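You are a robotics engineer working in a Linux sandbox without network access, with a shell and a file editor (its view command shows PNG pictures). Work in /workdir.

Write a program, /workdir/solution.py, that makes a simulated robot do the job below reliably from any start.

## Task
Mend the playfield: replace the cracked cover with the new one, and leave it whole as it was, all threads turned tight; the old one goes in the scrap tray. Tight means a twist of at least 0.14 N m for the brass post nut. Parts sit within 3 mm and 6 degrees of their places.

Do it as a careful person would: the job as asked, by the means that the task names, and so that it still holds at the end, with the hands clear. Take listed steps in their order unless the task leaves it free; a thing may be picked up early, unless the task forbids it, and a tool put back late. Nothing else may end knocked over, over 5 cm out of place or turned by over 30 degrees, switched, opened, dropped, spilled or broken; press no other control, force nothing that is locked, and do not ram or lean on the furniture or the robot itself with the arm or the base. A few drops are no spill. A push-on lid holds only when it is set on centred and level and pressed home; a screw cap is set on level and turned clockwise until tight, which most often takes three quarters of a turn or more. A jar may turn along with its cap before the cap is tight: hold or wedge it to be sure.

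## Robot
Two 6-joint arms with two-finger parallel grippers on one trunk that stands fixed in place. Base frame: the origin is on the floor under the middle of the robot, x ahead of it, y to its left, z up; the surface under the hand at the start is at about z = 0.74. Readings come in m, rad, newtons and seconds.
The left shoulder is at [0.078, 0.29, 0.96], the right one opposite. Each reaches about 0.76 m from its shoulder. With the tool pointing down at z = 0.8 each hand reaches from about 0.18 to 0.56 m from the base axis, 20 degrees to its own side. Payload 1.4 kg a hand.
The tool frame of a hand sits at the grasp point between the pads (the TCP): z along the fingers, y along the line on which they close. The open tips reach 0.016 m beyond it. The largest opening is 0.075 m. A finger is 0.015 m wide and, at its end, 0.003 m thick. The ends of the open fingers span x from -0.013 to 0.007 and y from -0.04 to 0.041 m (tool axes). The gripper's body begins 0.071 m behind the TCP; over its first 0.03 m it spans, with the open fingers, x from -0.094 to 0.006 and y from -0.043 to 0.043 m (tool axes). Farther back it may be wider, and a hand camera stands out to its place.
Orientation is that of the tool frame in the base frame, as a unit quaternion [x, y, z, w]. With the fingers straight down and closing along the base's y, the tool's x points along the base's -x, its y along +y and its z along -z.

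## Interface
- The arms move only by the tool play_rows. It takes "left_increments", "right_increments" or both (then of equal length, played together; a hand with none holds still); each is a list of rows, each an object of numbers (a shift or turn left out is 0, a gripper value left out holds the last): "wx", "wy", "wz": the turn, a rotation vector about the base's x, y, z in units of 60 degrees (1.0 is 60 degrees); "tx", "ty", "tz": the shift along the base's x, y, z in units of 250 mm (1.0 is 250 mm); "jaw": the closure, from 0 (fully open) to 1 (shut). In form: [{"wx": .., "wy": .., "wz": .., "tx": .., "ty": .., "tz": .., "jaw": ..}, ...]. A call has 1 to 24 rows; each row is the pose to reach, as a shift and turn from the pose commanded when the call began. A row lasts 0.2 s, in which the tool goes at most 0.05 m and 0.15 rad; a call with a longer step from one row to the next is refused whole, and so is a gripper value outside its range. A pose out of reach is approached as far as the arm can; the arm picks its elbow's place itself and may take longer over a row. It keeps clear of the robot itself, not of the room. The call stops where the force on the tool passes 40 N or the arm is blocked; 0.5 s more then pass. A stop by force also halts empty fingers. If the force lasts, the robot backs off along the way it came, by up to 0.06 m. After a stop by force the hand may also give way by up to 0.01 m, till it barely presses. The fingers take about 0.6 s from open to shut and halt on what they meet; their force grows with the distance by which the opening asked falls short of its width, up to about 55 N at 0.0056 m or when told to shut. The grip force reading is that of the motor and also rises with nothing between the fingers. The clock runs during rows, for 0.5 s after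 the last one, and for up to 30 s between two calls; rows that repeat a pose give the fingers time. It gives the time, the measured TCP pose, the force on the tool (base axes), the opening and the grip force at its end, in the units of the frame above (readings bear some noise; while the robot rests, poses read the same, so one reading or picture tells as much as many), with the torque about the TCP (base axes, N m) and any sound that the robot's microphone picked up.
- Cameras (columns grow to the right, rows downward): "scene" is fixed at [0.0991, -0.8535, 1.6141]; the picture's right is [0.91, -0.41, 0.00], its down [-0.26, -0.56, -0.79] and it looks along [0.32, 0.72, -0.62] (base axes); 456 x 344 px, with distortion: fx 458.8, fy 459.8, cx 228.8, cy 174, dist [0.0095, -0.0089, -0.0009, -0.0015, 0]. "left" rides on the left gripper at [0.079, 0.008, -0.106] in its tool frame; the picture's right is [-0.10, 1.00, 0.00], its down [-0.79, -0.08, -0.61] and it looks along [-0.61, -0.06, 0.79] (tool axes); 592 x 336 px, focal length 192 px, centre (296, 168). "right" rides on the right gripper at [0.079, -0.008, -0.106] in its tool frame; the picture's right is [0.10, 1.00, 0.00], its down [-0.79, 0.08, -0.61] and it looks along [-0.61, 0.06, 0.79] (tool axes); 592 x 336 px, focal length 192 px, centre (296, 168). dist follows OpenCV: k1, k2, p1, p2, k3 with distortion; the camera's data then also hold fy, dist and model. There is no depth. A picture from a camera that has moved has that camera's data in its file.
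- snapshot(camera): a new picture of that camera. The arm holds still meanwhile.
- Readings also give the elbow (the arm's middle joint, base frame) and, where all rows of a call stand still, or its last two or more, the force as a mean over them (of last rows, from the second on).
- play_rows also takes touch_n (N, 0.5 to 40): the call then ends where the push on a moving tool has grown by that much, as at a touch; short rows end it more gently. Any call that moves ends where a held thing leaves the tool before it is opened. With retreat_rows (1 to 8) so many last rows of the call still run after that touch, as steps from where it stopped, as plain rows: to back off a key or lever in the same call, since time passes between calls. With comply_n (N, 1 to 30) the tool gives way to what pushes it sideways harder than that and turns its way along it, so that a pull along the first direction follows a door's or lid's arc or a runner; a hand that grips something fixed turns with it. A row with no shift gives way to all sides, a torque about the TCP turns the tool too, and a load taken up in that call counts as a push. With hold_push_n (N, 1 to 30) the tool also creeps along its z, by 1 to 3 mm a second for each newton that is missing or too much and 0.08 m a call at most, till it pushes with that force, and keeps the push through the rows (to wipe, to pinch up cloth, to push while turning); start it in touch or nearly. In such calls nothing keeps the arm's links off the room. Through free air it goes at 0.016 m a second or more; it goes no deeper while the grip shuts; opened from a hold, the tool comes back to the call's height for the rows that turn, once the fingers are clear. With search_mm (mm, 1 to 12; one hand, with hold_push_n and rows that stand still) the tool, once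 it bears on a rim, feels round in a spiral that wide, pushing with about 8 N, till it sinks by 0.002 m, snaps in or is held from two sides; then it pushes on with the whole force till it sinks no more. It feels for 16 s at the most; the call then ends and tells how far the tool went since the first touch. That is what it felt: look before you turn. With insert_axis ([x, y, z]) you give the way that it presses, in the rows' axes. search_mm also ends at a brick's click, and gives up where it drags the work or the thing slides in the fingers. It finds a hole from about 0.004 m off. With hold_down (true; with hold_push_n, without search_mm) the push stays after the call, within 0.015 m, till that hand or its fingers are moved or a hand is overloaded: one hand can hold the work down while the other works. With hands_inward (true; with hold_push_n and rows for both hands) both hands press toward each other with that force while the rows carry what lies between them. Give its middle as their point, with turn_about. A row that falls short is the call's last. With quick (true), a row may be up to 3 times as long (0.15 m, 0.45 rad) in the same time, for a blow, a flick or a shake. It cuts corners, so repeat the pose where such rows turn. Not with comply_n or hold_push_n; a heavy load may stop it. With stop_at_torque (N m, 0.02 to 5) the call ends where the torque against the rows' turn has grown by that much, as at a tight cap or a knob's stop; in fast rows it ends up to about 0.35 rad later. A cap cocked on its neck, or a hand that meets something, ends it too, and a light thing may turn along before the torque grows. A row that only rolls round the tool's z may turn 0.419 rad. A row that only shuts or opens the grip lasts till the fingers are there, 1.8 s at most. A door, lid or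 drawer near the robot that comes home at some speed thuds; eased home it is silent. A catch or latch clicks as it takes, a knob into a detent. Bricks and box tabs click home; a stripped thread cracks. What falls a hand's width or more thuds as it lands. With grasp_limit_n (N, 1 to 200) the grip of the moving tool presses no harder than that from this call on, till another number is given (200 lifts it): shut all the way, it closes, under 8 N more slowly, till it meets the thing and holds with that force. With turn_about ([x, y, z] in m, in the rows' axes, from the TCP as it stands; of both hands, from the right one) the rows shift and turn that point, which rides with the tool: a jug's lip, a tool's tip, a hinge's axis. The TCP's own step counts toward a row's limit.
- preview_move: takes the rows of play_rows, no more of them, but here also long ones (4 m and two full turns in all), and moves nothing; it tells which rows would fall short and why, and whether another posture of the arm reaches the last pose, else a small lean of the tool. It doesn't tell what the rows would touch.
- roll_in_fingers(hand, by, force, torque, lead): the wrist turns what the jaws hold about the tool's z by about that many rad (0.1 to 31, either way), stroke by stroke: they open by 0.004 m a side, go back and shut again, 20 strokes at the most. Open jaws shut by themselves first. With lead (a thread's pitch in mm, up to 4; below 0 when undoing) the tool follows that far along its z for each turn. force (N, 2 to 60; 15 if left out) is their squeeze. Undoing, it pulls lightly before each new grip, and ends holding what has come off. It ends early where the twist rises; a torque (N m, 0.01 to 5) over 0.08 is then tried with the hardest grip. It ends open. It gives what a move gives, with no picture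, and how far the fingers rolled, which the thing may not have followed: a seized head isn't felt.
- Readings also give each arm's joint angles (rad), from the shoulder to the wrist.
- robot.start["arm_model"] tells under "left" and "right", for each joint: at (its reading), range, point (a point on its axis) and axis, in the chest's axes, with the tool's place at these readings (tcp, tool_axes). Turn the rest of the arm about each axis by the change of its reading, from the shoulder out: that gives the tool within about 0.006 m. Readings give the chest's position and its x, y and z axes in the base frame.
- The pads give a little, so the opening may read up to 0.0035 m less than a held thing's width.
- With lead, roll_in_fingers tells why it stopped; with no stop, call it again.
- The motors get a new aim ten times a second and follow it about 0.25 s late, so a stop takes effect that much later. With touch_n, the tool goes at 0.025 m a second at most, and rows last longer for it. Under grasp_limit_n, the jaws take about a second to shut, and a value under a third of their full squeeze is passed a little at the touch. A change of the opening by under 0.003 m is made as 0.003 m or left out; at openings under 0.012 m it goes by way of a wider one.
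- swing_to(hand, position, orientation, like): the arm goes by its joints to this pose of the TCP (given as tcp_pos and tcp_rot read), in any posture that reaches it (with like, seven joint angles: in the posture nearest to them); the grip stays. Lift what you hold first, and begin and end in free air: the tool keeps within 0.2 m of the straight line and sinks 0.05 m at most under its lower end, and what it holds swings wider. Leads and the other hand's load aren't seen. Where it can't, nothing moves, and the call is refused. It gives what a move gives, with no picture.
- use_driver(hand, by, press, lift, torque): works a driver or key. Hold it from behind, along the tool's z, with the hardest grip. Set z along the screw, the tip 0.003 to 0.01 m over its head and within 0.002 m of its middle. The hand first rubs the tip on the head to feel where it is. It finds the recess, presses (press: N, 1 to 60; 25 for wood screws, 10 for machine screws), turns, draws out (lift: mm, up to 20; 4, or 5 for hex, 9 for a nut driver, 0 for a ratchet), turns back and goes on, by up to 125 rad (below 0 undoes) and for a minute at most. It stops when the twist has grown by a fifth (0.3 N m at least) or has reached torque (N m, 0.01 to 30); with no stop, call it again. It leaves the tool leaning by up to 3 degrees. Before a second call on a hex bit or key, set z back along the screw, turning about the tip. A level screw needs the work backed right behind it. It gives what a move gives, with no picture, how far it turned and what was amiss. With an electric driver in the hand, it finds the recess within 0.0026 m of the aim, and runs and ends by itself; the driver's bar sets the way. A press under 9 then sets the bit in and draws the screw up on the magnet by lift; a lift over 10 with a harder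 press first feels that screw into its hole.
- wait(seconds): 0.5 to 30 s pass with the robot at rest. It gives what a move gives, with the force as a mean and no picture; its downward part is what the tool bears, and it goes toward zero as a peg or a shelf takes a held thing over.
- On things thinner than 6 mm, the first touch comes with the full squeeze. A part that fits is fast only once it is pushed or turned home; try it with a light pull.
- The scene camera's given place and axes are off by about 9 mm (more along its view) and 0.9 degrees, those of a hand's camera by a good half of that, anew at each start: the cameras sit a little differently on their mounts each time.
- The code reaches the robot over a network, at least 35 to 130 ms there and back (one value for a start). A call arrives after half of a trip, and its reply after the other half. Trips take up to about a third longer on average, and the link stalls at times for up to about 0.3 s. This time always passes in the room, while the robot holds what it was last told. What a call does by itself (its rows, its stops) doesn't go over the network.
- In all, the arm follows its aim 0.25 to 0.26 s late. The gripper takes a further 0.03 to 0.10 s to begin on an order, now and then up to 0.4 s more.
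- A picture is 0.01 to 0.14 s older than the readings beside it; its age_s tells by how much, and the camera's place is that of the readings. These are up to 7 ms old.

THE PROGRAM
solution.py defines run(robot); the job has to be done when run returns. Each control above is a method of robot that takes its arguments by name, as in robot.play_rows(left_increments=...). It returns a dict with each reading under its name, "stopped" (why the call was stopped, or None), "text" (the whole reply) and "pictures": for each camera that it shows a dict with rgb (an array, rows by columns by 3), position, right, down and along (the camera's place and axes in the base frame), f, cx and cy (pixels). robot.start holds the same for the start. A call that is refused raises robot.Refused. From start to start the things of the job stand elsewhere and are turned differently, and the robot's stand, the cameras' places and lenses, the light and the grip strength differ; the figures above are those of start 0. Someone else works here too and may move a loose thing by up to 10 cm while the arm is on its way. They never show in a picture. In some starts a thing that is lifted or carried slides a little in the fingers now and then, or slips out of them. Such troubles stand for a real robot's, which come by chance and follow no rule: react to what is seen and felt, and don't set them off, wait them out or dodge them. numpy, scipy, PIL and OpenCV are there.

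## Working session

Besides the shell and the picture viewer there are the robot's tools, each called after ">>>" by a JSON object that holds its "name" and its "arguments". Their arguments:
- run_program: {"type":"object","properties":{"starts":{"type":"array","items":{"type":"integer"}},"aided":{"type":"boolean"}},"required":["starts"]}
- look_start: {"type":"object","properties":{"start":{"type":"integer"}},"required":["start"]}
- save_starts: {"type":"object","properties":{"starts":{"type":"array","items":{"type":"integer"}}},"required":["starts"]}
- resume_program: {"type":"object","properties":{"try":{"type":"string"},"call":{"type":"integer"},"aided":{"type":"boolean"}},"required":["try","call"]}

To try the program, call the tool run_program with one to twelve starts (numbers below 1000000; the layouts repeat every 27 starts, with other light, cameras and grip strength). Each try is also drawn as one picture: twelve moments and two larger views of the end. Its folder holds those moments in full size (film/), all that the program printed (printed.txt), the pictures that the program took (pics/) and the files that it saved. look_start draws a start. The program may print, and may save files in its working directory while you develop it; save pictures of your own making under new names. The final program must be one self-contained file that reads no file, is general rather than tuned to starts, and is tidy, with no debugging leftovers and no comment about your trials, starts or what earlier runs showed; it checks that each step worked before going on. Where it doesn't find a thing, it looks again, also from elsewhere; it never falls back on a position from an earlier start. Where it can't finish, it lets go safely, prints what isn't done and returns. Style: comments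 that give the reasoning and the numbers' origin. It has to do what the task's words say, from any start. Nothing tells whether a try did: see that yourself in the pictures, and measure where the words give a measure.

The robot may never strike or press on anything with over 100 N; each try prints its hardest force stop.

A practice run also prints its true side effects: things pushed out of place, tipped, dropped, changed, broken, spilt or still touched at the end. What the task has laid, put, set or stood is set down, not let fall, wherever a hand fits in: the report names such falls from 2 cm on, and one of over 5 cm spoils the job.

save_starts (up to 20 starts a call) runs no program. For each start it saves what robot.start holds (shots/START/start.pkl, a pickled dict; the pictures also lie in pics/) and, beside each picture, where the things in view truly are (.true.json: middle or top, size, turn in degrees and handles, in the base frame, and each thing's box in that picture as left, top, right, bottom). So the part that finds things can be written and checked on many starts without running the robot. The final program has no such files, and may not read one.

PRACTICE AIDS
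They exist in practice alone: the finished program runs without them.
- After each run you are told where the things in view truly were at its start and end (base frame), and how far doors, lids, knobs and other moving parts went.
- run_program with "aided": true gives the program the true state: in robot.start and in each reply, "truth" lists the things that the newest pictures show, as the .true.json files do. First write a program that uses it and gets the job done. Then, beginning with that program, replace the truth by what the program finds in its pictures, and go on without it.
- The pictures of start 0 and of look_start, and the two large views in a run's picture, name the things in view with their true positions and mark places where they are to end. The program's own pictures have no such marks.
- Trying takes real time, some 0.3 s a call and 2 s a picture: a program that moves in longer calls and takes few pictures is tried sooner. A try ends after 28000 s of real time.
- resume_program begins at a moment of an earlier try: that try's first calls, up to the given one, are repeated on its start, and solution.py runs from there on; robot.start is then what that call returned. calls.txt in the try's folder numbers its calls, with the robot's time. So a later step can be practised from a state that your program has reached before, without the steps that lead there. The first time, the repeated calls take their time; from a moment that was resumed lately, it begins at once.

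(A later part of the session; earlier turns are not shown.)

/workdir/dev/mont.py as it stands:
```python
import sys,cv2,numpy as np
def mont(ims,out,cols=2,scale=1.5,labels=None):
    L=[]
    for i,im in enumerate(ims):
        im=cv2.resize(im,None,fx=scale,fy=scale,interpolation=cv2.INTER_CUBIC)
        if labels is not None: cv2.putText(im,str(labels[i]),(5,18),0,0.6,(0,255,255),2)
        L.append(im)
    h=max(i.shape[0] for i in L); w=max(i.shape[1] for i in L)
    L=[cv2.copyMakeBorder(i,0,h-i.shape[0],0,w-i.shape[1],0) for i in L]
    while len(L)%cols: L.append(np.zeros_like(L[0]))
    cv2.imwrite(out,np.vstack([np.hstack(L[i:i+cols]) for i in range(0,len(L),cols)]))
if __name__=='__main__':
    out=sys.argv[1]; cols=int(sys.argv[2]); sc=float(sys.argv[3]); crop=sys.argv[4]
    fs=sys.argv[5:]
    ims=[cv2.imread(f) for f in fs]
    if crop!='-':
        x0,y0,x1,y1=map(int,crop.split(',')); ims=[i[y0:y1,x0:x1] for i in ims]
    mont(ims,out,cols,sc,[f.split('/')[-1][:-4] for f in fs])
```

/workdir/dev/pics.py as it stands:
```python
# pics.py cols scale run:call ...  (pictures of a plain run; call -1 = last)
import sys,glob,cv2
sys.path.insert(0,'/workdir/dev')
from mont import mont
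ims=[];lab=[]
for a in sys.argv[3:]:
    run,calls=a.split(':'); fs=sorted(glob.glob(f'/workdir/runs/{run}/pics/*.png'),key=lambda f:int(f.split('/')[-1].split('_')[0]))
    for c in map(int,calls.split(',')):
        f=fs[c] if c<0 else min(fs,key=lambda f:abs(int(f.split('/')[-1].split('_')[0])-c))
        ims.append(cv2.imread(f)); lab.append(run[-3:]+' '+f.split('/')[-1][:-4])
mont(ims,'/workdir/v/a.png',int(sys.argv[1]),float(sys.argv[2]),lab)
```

>>> {"name": "run_program", "arguments": {"starts": [553807,228703,658978,319896,706221,613563,747218,657311,579565,471649,28371,746198]}}

```text
start 553807: the program ran to its end; ended at 1112 s after 450 calls; force stops 0; side effects: none; picture: runs/059_start553807/film.png
truly, at the start (base frame, m): new cover middle [0.518, 0.351, 0.755], turned -56.0 degrees; brass post nut middle [0.579, 0.19, 0.803], turned -78.0 degrees; brass post nut middle [0.48, 0.133, 0.803], turned -78.0 degrees; cracked cover middle [0.529, 0.162, 0.794], turned -78.0 degrees; scrap top [0.571, -0.07, 0.744], turned -78.0 degrees; cover rest middle [0.509, 0.353, 0.747], turned -56.0 degrees; scrap tray middle [0.571, -0.07, 0.752], turned -78.0 degrees
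truly, at the end (base frame, m): new cover middle [0.529, 0.161, 0.794], turned -79.0 degrees; brass post nut middle [0.579, 0.19, 0.803], turned -27.0 degrees; brass post nut middle [0.48, 0.133, 0.803], turned -64.0 degrees; cracked cover middle [0.57, -0.078, 0.745], turned -78.0 degrees; scrap top [0.571, -0.07, 0.744], turned -78.0 degrees; cover rest middle [0.509, 0.353, 0.747], turned -56.0 degrees; long shooter spring middle [0.608, -0.327, 0.784], turned -78.0 degrees; short barrel spring middle [0.618, -0.376, 0.759], turned -78.0 degrees; brass shooter collar middle [0.628, -0.425, 0.755], turned -78.0 degrees; spring peg block middle [0.618, -0.376, 0.75], turned -78.0 degrees
A nut is tight: it holds 0.20 N m.
A nut is tight: it holds 0.20 N m.
A nut is tight: it holds 0.20 N m.
A nut is tight: it holds 0.21 N m.

start 228703: the program ran to its end; ended at 1230 s after 488 calls; force stops 0; side effects: none; picture: runs/059_start228703/film.png
truly, at the start (base frame, m): new cover middle [0.489, 0.161, 0.755], turned -62.0 degrees; brass post nut middle [0.543, 0.013, 0.803], turned -78.0 degrees; brass post nut middle [0.445, -0.044, 0.803], turned -78.0 degrees; cracked cover middle [0.494, -0.015, 0.794], turned -78.0 degrees; scrap top [0.535, -0.247, 0.744], turned -78.0 degrees; cover rest middle [0.48, 0.163, 0.747], turned -62.0 degrees; scrap tray middle [0.535, -0.247, 0.752], turned -78.0 degrees
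truly, at the end (base frame, m): new cover middle [0.495, -0.016, 0.794], turned -79.0 degrees; brass post nut middle [0.543, 0.013, 0.803], turned 34.0 degrees; brass post nut middle [0.445, -0.044, 0.803], turned -49.0 degrees; cracked cover middle [0.536, -0.251, 0.745], turned -79.0 degrees; scrap top [0.535, -0.247, 0.744], turned -78.0 degrees; long shooter spring middle [0.573, -0.504, 0.784], turned -78.0 degrees; spring peg block middle [0.583, -0.553, 0.75], turned -78.0 degrees; scrap tray middle [0.535, -0.247, 0.752], turned -78.0 degrees; cover rest middle [0.48, 0.163, 0.747], turned -62.0 degrees
A nut is tight: it holds 0.20 N m.
A nut is tight: it holds 0.21 N m.
A nut is tight: it holds 0.20 N m.
A nut is tight: it holds 0.24 N m.

start 658978: the program ran to its end; ended at 1193 s after 454 calls; force stops 0; side effects: none; picture: runs/059_start658978/film.png
truly, at the start (base frame, m): new cover middle [0.474, 0.173, 0.755], turned -115.0 degrees; brass post nut middle [0.543, 0.013, 0.803], turned -78.0 degrees; brass post nut middle [0.445, -0.044, 0.803], turned -78.0 degrees; cracked cover middle [0.494, -0.015, 0.794], turned -78.0 degrees; scrap top [0.535, -0.247, 0.744], turned -78.0 degrees; cover rest middle [0.47, 0.181, 0.747], turned -115.0 degrees; scrap tray middle [0.535, -0.247, 0.752], turned -78.0 degrees
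truly, at the end (base frame, m): new cover middle [0.495, -0.015, 0.794], turned -78.0 degrees; brass post nut middle [0.543, 0.013, 0.803], turned -75.0 degrees; brass post nut middle [0.445, -0.044, 0.803], turned -33.0 degrees; cracked cover middle [0.536, -0.25, 0.745], turned -78.0 degrees; scrap top [0.535, -0.247, 0.744], turned -78.0 degrees; spring peg block middle [0.583, -0.553, 0.75], turned -78.0 degrees; brass shooter collar middle [0.593, -0.602, 0.755], turned -78.0 degrees; scrap tray middle [0.535, -0.247, 0.752], turned -78.0 degrees; cover rest middle [0.47, 0.181, 0.747], turned -115.0 degrees
A nut is tight: it holds 0.22 N m.
A nut is tight: it holds 0.23 N m.
A nut is tight: it holds 0.25 N m.
A nut is tight: it holds 0.24 N m.

start 319896: the program ran to its end; ended at 991 s after 406 calls; force stops 0; side effects: none; picture: runs/059_start319896/film.png
truly, at the start (base frame, m): new cover middle [0.388, 0.198, 0.755], turned -79.0 degrees; brass post nut middle [0.543, 0.084, 0.803], turned -78.0 degrees; brass post nut middle [0.445, 0.027, 0.803], turned -78.0 degrees; cracked cover middle [0.494, 0.056, 0.794], turned -78.0 degrees; scrap top [0.535, -0.176, 0.744], turned -78.0 degrees; cover rest middle [0.38, 0.202, 0.747], turned -79.0 degrees; scrap tray middle [0.535, -0.176, 0.752], turned -78.0 degrees
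truly, at the end (base frame, m): new cover middle [0.494, 0.055, 0.794], turned -78.0 degrees; brass post nut middle [0.543, 0.084, 0.803], turned -58.0 degrees; brass post nut middle [0.445, 0.027, 0.803], turned -64.0 degrees; cracked cover middle [0.537, -0.179, 0.745], turned -78.0 degrees; scrap top [0.535, -0.176, 0.744], turned -78.0 degrees; long shooter spring middle [0.573, -0.434, 0.784], turned -78.0 degrees; cover rest middle [0.38, 0.202, 0.747], turned -79.0 degrees; spring peg block middle [0.583, -0.482, 0.75], turned -78.0 degrees; shooter rod middle [0.621, -0.669, 0.841], turned -78.0 degrees
A nut is tight: it holds 0.23 N m.
A nut is tight: it holds 0.20 N m.
A nut is tight: it holds 0.23 N m.
A nut is tight: it holds 0.26 N m.

start 706221: the program ran to its end; ended at 960 s after 388 calls; force stops 0; side effects: none; picture: runs/059_start706221/film.png
truly, at the start (base frame, m): new cover middle [0.335, 0.184, 0.755], turned -85.0 degrees; brass post nut middle [0.543, 0.084, 0.803], turned -78.0 degrees; brass post nut middle [0.445, 0.027, 0.803], turned -78.0 degrees; cracked cover middle [0.494, 0.056, 0.794], turned -78.0 degrees; scrap top [0.535, -0.176, 0.744], turned -78.0 degrees; cover rest middle [0.328, 0.189, 0.747], turned -85.0 degrees; scrap tray middle [0.535, -0.176, 0.752], turned -78.0 degrees; playfield leaflet middle [0.734, 0.069, 0.873], turned -78.0 degrees
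truly, at the end (base frame, m): new cover middle [0.494, 0.055, 0.794], turned -78.0 degrees; brass post nut middle [0.543, 0.084, 0.803], turned -54.0 degrees; brass post nut middle [0.445, 0.027, 0.803], turned -57.0 degrees; cracked cover middle [0.536, -0.181, 0.745], turned -78.0 degrees; long shooter spring middle [0.573, -0.434, 0.784], turned -78.0 degrees; cover rest middle [0.328, 0.189, 0.747], turned -85.0 degrees; short barrel spring middle [0.583, -0.482, 0.759], turned -78.0 degrees; spring peg block middle [0.583, -0.482, 0.75], turned -78.0 degrees; shooter rod middle [0.621, -0.669, 0.841], turned -78.0 degrees
A nut is tight: it holds 0.24 N m.
A nut is tight: it holds 0.23 N m.
A nut is tight: it holds 0.22 N m.
A nut is tight: it holds 0.22 N m.

start 613563: the program ran to its end; ended at 1395 s after 562 calls; force stops 0; side effects: none; picture: runs/059_start613563/film.png
truly, at the start (base frame, m): new cover middle [0.329, 0.163, 0.755], turned -45.0 degrees; brass post nut middle [0.543, 0.084, 0.803], turned -78.0 degrees; brass post nut middle [0.445, 0.027, 0.803], turned -78.0 degrees; cracked cover middle [0.494, 0.056, 0.794], turned -78.0 degrees; scrap top [0.535, -0.176, 0.744], turned -78.0 degrees; cover rest middle [0.319, 0.162, 0.747], turned -45.0 degrees; scrap tray middle [0.535, -0.176, 0.752], turned -78.0 degrees
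truly, at the end (base frame, m): new cover middle [0.494, 0.055, 0.794], turned -79.0 degrees; brass post nut middle [0.543, 0.084, 0.803], turned -60.0 degrees; brass post nut middle [0.445, 0.027, 0.803], turned -81.0 degrees; cracked cover middle [0.537, -0.178, 0.745], turned -79.0 degrees; scrap top [0.535, -0.176, 0.744], turned -78.0 degrees; long shooter spring middle [0.573, -0.434, 0.784], turned -78.0 degrees; short barrel spring middle [0.583, -0.482, 0.759], turned -78.0 degrees; spring peg block middle [0.583, -0.482, 0.75], turned -78.0 degrees; cover rest middle [0.319, 0.162, 0.747], turned -45.0 degrees; shooter rod middle [0.621, -0.669, 0.841], turned -78.0 degrees
Trying again: the left hand lost what it held
Trying again: the left arm stopped: stopped in row 2 (left hand): the held thing left the tool; the commanded pose is now the measured one
A nut is tight: it holds 0.21 N m.
A nut is tight: it holds 0.24 N m.
A nut is tight: it holds 0.20 N m.
A nut is tight: it holds 0.25 N m.

start 747218: the program ran to its end; ended at 930 s after 405 calls; force stops 0; side effects: none; picture: runs/059_start747218/film.png
truly, at the start (base frame, m): new cover middle [0.382, 0.22, 0.755], turned -50.0 degrees; brass post nut middle [0.543, 0.084, 0.803], turned -78.0 degrees; brass post nut middle [0.445, 0.027, 0.803], turned -78.0 degrees; cracked cover middle [0.494, 0.056, 0.794], turned -78.0 degrees; scrap top [0.535, -0.176, 0.744], turned -78.0 degrees; cover rest middle [0.373, 0.22, 0.747], turned -50.0 degrees; scrap tray middle [0.535, -0.176, 0.752], turned -78.0 degrees
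truly, at the end (base frame, m): new cover middle [0.494, 0.055, 0.794], turned -78.0 degrees; brass post nut middle [0.543, 0.084, 0.803], turned -56.0 degrees; brass post nut middle [0.445, 0.027, 0.803], turned -62.0 degrees; cracked cover middle [0.536, -0.179, 0.745], turned -78.0 degrees; scrap top [0.535, -0.176, 0.744], turned -78.0 degrees; cover rest middle [0.373, 0.22, 0.747], turned -50.0 degrees; long shooter spring middle [0.573, -0.434, 0.784], turned -78.0 degrees; short barrel spring middle [0.583, -0.482, 0.759], turned -78.0 degrees; spring peg block middle [0.583, -0.482, 0.75], turned -78.0 degrees; shooter rod middle [0.621, -0.669, 0.841], turned -78.0 degrees
A nut is tight: it holds 0.26 N m.
A nut is tight: it holds 0.20 N m.
A nut is tight: it holds 0.25 N m.
A nut is tight: it holds 0.24 N m.

start 657311: the program ran to its end; ended at 924 s after 420 calls; force stops 0; side effects: none; picture: runs/059_start657311/film.png
truly, at the start (base frame, m): new cover middle [0.485, 0.233, 0.755], turned -80.0 degrees; brass post nut middle [0.543, 0.084, 0.803], turned -78.0 degrees; brass post nut middle [0.445, 0.027, 0.803], turned -78.0 degrees; cracked cover middle [0.494, 0.056, 0.794], turned -78.0 degrees; scrap top [0.535, -0.176, 0.744], turned -78.0 degrees; cover rest middle [0.477, 0.238, 0.747], turned -80.0 degrees; scrap tray middle [0.535, -0.176, 0.752], turned -78.0 degrees
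truly, at the end (base frame, m): new cover middle [0.494, 0.055, 0.794], turned -78.0 degrees; brass post nut middle [0.543, 0.084, 0.803], turned -20.0 degrees; brass post nut middle [0.445, 0.027, 0.803], turned -68.0 degrees; cracked cover middle [0.537, -0.179, 0.745], turned -79.0 degrees; scrap top [0.535, -0.176, 0.744], turned -78.0 degrees; long shooter spring middle [0.573, -0.434, 0.784], turned -78.0 degrees; short barrel spring middle [0.583, -0.482, 0.759], turned -78.0 degrees; spring peg block middle [0.583, -0.482, 0.75], turned -78.0 degrees; cover rest middle [0.477, 0.238, 0.747], turned -80.0 degrees; brass shooter collar middle [0.593, -0.531, 0.755], turned -78.0 degrees; shooter rod middle [0.621, -0.669, 0.841], turned -78.0 degrees; scrap tray middle [0.535, -0.176, 0.752], turned -78.0 degrees
A nut is tight: it holds 0.22 N m.
A nut is tight: it holds 0.23 N m.
A nut is tight: it holds 0.21 N m.
A nut is tight: it holds 0.21 N m.

start 579565: the program ran to its end; ended at 995 s after 425 calls; force stops 0; side effects: none; picture: runs/059_start579565/film.png
truly, at the start (base frame, m): new cover middle [0.518, 0.351, 0.755], turned -56.0 degrees; brass post nut middle [0.579, 0.19, 0.803], turned -78.0 degrees; brass post nut middle [0.48, 0.133, 0.803], turned -78.0 degrees; cracked cover middle [0.529, 0.162, 0.794], turned -78.0 degrees; scrap top [0.571, -0.07, 0.744], turned -78.0 degrees; cover rest middle [0.509, 0.353, 0.747], turned -56.0 degrees; scrap tray middle [0.571, -0.07, 0.752], turned -78.0 degrees
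truly, at the end (base frame, m): new cover middle [0.529, 0.162, 0.794], turned -78.0 degrees; brass post nut middle [0.579, 0.19, 0.803], turned -36.0 degrees; brass post nut middle [0.48, 0.133, 0.803], turned -70.0 degrees; cracked cover middle [0.574, -0.078, 0.745], turned -78.0 degrees; scrap top [0.571, -0.07, 0.744], turned -78.0 degrees; cover rest middle [0.509, 0.353, 0.747], turned -56.0 degrees; long shooter spring middle [0.608, -0.327, 0.784], turned -78.0 degrees; short barrel spring middle [0.618, -0.376, 0.759], turned -78.0 degrees; brass shooter collar middle [0.628, -0.425, 0.755], turned -78.0 degrees; spring peg block middle [0.618, -0.376, 0.75], turned -78.0 degrees; shooter rod middle [0.656, -0.563, 0.841], turned -78.0 degrees
A nut is tight: it holds 0.20 N m.
A nut is tight: it holds 0.21 N m.
A nut is tight: it holds 0.21 N m.
A nut is tight: it holds 0.21 N m.

start 471649: the program ran to its end; ended at 1214 s after 498 calls; force stops 0; side effects: none; picture: runs/059_start471649/film.png
truly, at the start (base frame, m): new cover middle [0.489, 0.161, 0.755], turned -62.0 degrees; brass post nut middle [0.543, 0.013, 0.803], turned -78.0 degrees; brass post nut middle [0.445, -0.044, 0.803], turned -78.0 degrees; cracked cover middle [0.494, -0.015, 0.794], turned -78.0 degrees; scrap top [0.535, -0.247, 0.744], turned -78.0 degrees; cover rest middle [0.48, 0.163, 0.747], turned -62.0 degrees; scrap tray middle [0.535, -0.247, 0.752], turned -78.0 degrees
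truly, at the end (base frame, m): new cover middle [0.495, -0.016, 0.794], turned -79.0 degrees; brass post nut middle [0.543, 0.013, 0.803], turned 25.0 degrees; brass post nut middle [0.445, -0.044, 0.803], turned -59.0 degrees; cracked cover middle [0.536, -0.252, 0.745], turned -79.0 degrees; scrap top [0.535, -0.247, 0.744], turned -78.0 degrees; spring peg block middle [0.583, -0.553, 0.75], turned -78.0 degrees; brass shooter collar middle [0.593, -0.602, 0.755], turned -78.0 degrees; scrap tray middle [0.535, -0.247, 0.752], turned -78.0 degrees; cover rest middle [0.48, 0.163, 0.747], turned -62.0 degrees
A nut is tight: it holds 0.20 N m.
A nut is tight: it holds 0.20 N m.
A nut is tight: it holds 0.25 N m.
A nut is tight: it holds 0.22 N m.

start 28371: the program ran to its end; ended at 852 s after 386 calls; force stops 0; side effects: none; picture: runs/059_start28371/film.png
truly, at the start (base frame, m): new cover middle [0.365, 0.236, 0.755], turned -74.0 degrees; brass post nut middle [0.508, 0.119, 0.803], turned -78.0 degrees; brass post nut middle [0.409, 0.062, 0.803], turned -78.0 degrees; cracked cover middle [0.459, 0.091, 0.794], turned -78.0 degrees; scrap top [0.5, -0.14, 0.744], turned -78.0 degrees; cover rest middle [0.357, 0.24, 0.747], turned -74.0 degrees; scrap tray middle [0.5, -0.14, 0.752], turned -78.0 degrees; playfield leaflet middle [0.698, 0.104, 0.873], turned -78.0 degrees
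truly, at the end (base frame, m): new cover middle [0.458, 0.09, 0.794], turned -79.0 degrees; brass post nut middle [0.508, 0.119, 0.803], turned -70.0 degrees; brass post nut middle [0.409, 0.062, 0.803], turned -57.0 degrees; cracked cover middle [0.501, -0.143, 0.745], turned -78.0 degrees; scrap top [0.5, -0.14, 0.744], turned -78.0 degrees; long shooter spring middle [0.538, -0.398, 0.784], turned -78.0 degrees; short barrel spring middle [0.548, -0.447, 0.759], turned -78.0 degrees; spring peg block middle [0.548, -0.447, 0.75], turned -78.0 degrees; cover rest middle [0.357, 0.24, 0.747], turned -74.0 degrees; shooter rod middle [0.586, -0.633, 0.841], turned -78.0 degrees
A nut is tight: it holds 0.20 N m.
A nut is tight: it holds 0.22 N m.
A nut is tight: it holds 0.25 N m.
A nut is tight: it holds 0.21 N m.

start 746198: the program ran to its end; ended at 829 s after 364 calls; force stops 0; side effects: none; picture: runs/059_start746198/film.png
truly, at the start (base frame, m): new cover middle [0.387, 0.243, 0.755], turned -70.0 degrees; brass post nut middle [0.508, 0.119, 0.803], turned -78.0 degrees; brass post nut middle [0.409, 0.062, 0.803], turned -78.0 degrees; cracked cover middle [0.459, 0.091, 0.794], turned -78.0 degrees; scrap top [0.5, -0.14, 0.744], turned -78.0 degrees; cover rest middle [0.378, 0.246, 0.747], turned -70.0 degrees; scrap tray middle [0.5, -0.14, 0.752], turned -78.0 degrees; playfield leaflet middle [0.698, 0.104, 0.873], turned -78.0 degrees
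truly, at the end (base frame, m): new cover middle [0.458, 0.092, 0.794], turned -79.0 degrees; brass post nut middle [0.508, 0.119, 0.803], turned -77.0 degrees; brass post nut middle [0.409, 0.062, 0.803], turned -62.0 degrees; cracked cover middle [0.501, -0.146, 0.745], turned -78.0 degrees; scrap top [0.5, -0.14, 0.744], turned -78.0 degrees; cover rest middle [0.378, 0.246, 0.747], turned -70.0 degrees; long shooter spring middle [0.538, -0.398, 0.784], turned -78.0 degrees; short barrel spring middle [0.548, -0.447, 0.759], turned -78.0 degrees; brass shooter collar middle [0.558, -0.496, 0.755], turned -78.0 degrees; spring peg block middle [0.548, -0.447, 0.75], turned -78.0 degrees; shooter rod middle [0.586, -0.633, 0.841], turned -78.0 degrees
A nut is tight: it holds 0.20 N m.
A nut is tight: it holds 0.23 N m.
A nut is tight: it holds 0.27 N m.
A nut is tight: it holds 0.21 N m.
```

```bash
cd /workdir; ls runs/059_start613563/pics | grep png | sort -n | sed 's/_left.png//; s/_right.png/R/' | tr '\n' ' '
```

```text
000 000R 000_scene.png 004R 008 011 013 016 018 067 071 073 076 078 080 181 185 188R 191R 193R 196R 198R 201R 204R 206R 211R 213R 216R 220 223 225 228 230 232 234 236 238 242 245 247 249 251 253 255 257 260 262 264 266 268 270 279 281 283 285 287 337 339 341 343 345 376 378 380 382 430 432 434 436 467 469 471 473 475 477 479 482 484 486 488 490 492 520 522 524 526 556 558 560 562 583 585 587 589 
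```

```bash
cd /workdir && python3 dev/pics.py 4 .66 059_start613563:206,211,213,216,220,223,225,230,234,238,242,245,249,253,257,260,264,268,270,279
```

```text
(no output)
```

View /workdir/v/a.png

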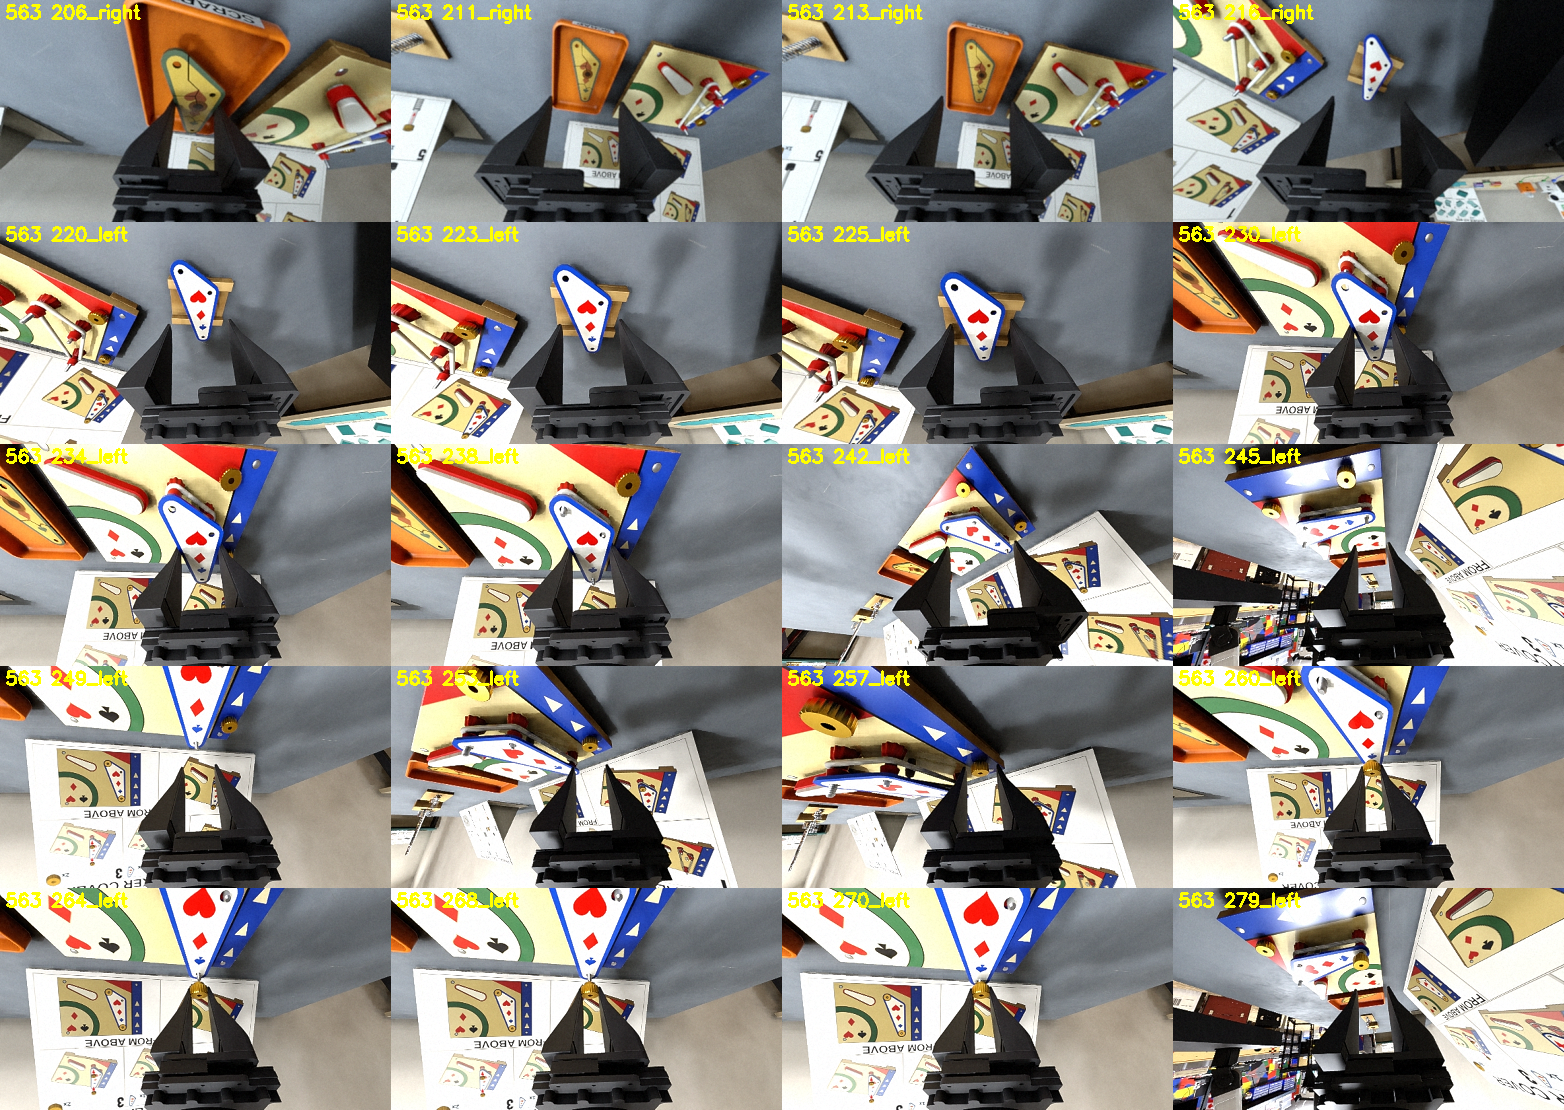

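```bash
cd /workdir && python3 dev/pics.py 4 .66 059_start613563:279,283,287,337,341,345,376,380,382,430,434,436,467,471,520,556; awk 'NR>=248 && NR<=365 {printf "%s:%s%s ", $1,$2,($4=="snapshot"?"S":"")}' runs/059_start613563/calls.txt
```

```text
248:617.2 249:618.6 250:623.5 251:628.8 252:633.9 253:638.9 254:643.8 255:648.8 256:653.7 257:658.8 258:663.6 259:668.9 260:674.0 261:679.0 262:683.9 263:689.0 264:693.8 265:698.9 266:703.7 267:708.8 268:713.6 269:719.0 270:723.9 271:729.0 272:733.8 273:738.9 274:743.8 275:748.8 276:753.7 277:759.1 278:764.0 279:769.4 280:774.3 281:779.3 282:784.2 283:789.6 284:794.5 285:800.0 286:804.9 287:810.1 288:815.0 289:818.9 290:819.0S 291:821.5 292:821.6S 293:824.1 294:824.2S 295:825.7 296:825.8S 297:826.9 298:827.0S 299:828.0 300:829.1 301:830.3 302:831.3 303:832.3 304:833.4 305:834.4 306:837.9 307:839.6 308:840.6 309:841.6 310:842.7 311:843.8 312:844.8 313:845.9 314:846.9 315:849.1 316:854.0 317:855.2 318:856.2 319:857.2 320:858.2 321:859.2 322:860.3 323:861.4 324:863.2 325:864.5 326:865.7 327:867.8 328:867.9S 329:870.4 330:870.5S 331:873.0 332:873.1S 333:874.6 334:874.7S 335:879.6 336:881.0 337:882.4 338:887.2 339:892.3 340:897.3 341:902.6 342:907.4 343:912.6 344:917.5 345:922.5 346:927.4 347:932.4 348:937.4 349:942.6 350:947.6 351:952.9 352:957.7 353:962.7 354:967.6 355:972.7 356:977.6 357:982.6 358:987.4 359:992.5 360:997.3 361:1002.4 362:1007.2 363:1012.4 364:1017.3 365:1022.3 
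```

View /workdir/v/a.png

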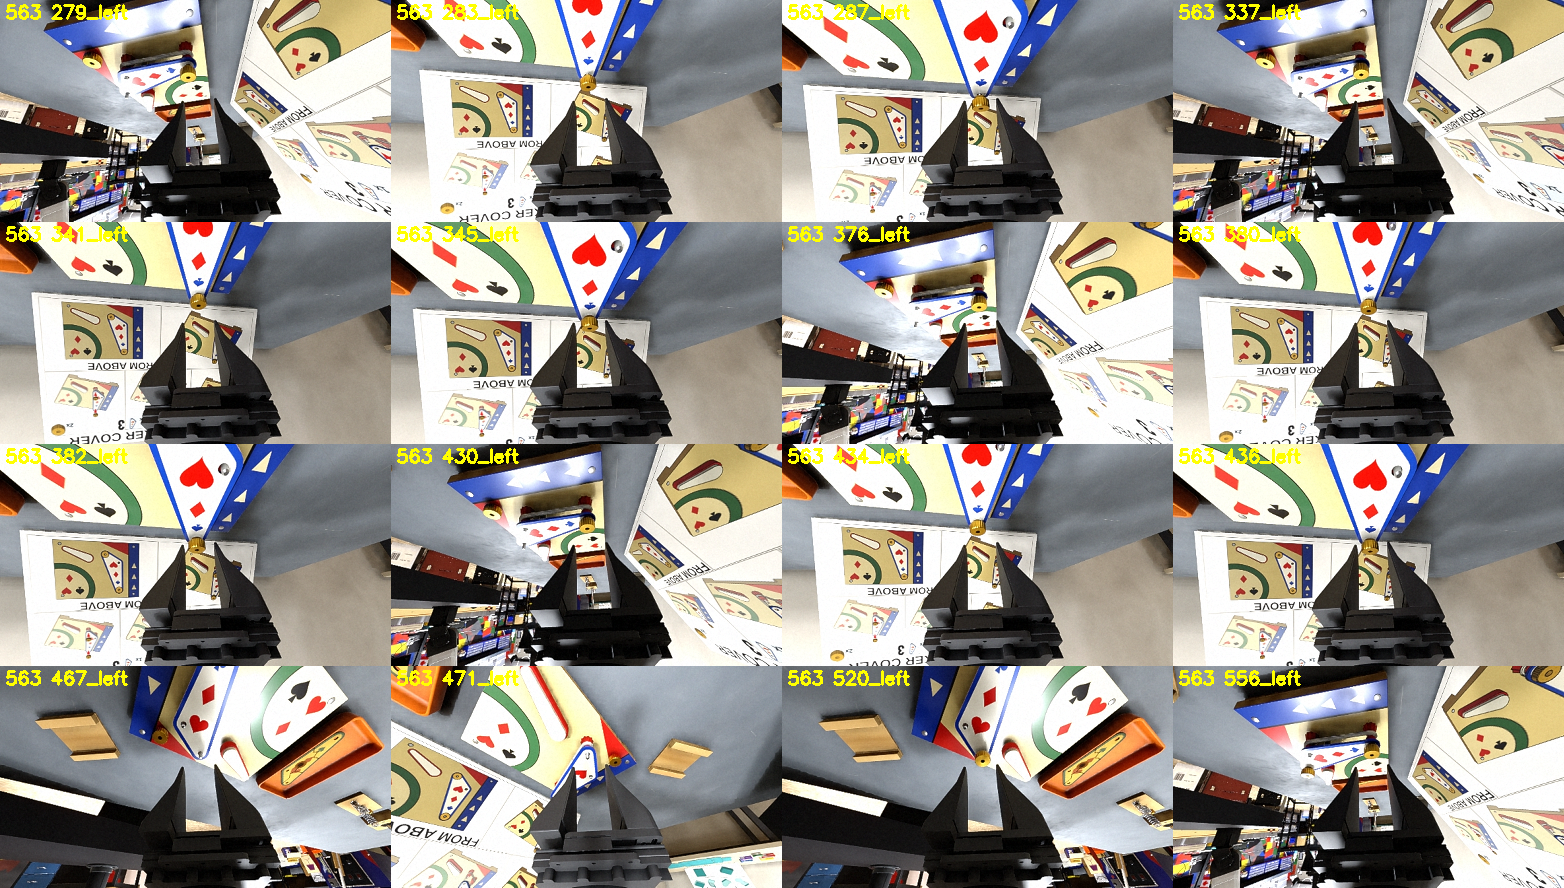

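```bash
cd /workdir && cmp solution.py old/final_056.py && cmp solution.py runs/059_start746198/solution.py && echo "same as last tried"; grep -n "open(\|pickle\|truth\|import \|aided\|TODO\|debug" solution.py; grep -n -i "#.*\(trial\|earlier run\|start [0-9]\)" solution.py; sed -n 1,25p solution.py; cat runs/05[6-9]_*/printed.txt | grep -o "holds [0-9.]*" | sort | sed -n '1p;$p'; cat runs/05[6-9]_*/printed.txt | grep -v "is tight" | cut -c1-110; ls -d runs/05[6-9]_* | wc -l
```

```text
same as last tried
10:import copy
11:import itertools
13:import cv2
14:import numpy as np
15:from scipy.ndimage import maximum_filter1d
16:from scipy.optimize import least_squares
17:from scipy.spatial import ConvexHull
18:from scipy.spatial.transform import Rotation
619:    values = np.ones(len(freedoms) + 1)  # counted from 1, since the solver's trial steps are relative
"""Replaces the cracked cover of a pinball playfield.

The two brass nuts are turned off and parked, the old cover goes into the scrap tray, the new
one goes over the studs, and the nuts are turned on again till they are tight.

The arms' readings are millimetres and degrees off, which is too much for a thread. But the playfield
is fixed and richly printed, so each hand's camera measures its own pose against it, and every
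fine move is steered by such pictures. Lengths are in m and angles in rad unless marked otherwise.
"""
import copy
import itertools

import cv2
import numpy as np
from scipy.ndimage import maximum_filter1d
from scipy.optimize import least_squares
from scipy.spatial import ConvexHull
from scipy.spatial.transform import Rotation

MM = 1e-3
UP = np.array([0.0, 0.0, 1.0])
TABLE = 0.74  # height of the table top, from the task


class Failed(Exception):
holds 0.18
holds 0.34
Trying again: the left hand lost what it held
Trying again: the left hand lost what it held
Trying again: the left arm stopped: stopped in row 2 (left hand): the held thing left the tool; the commanded 
37
```

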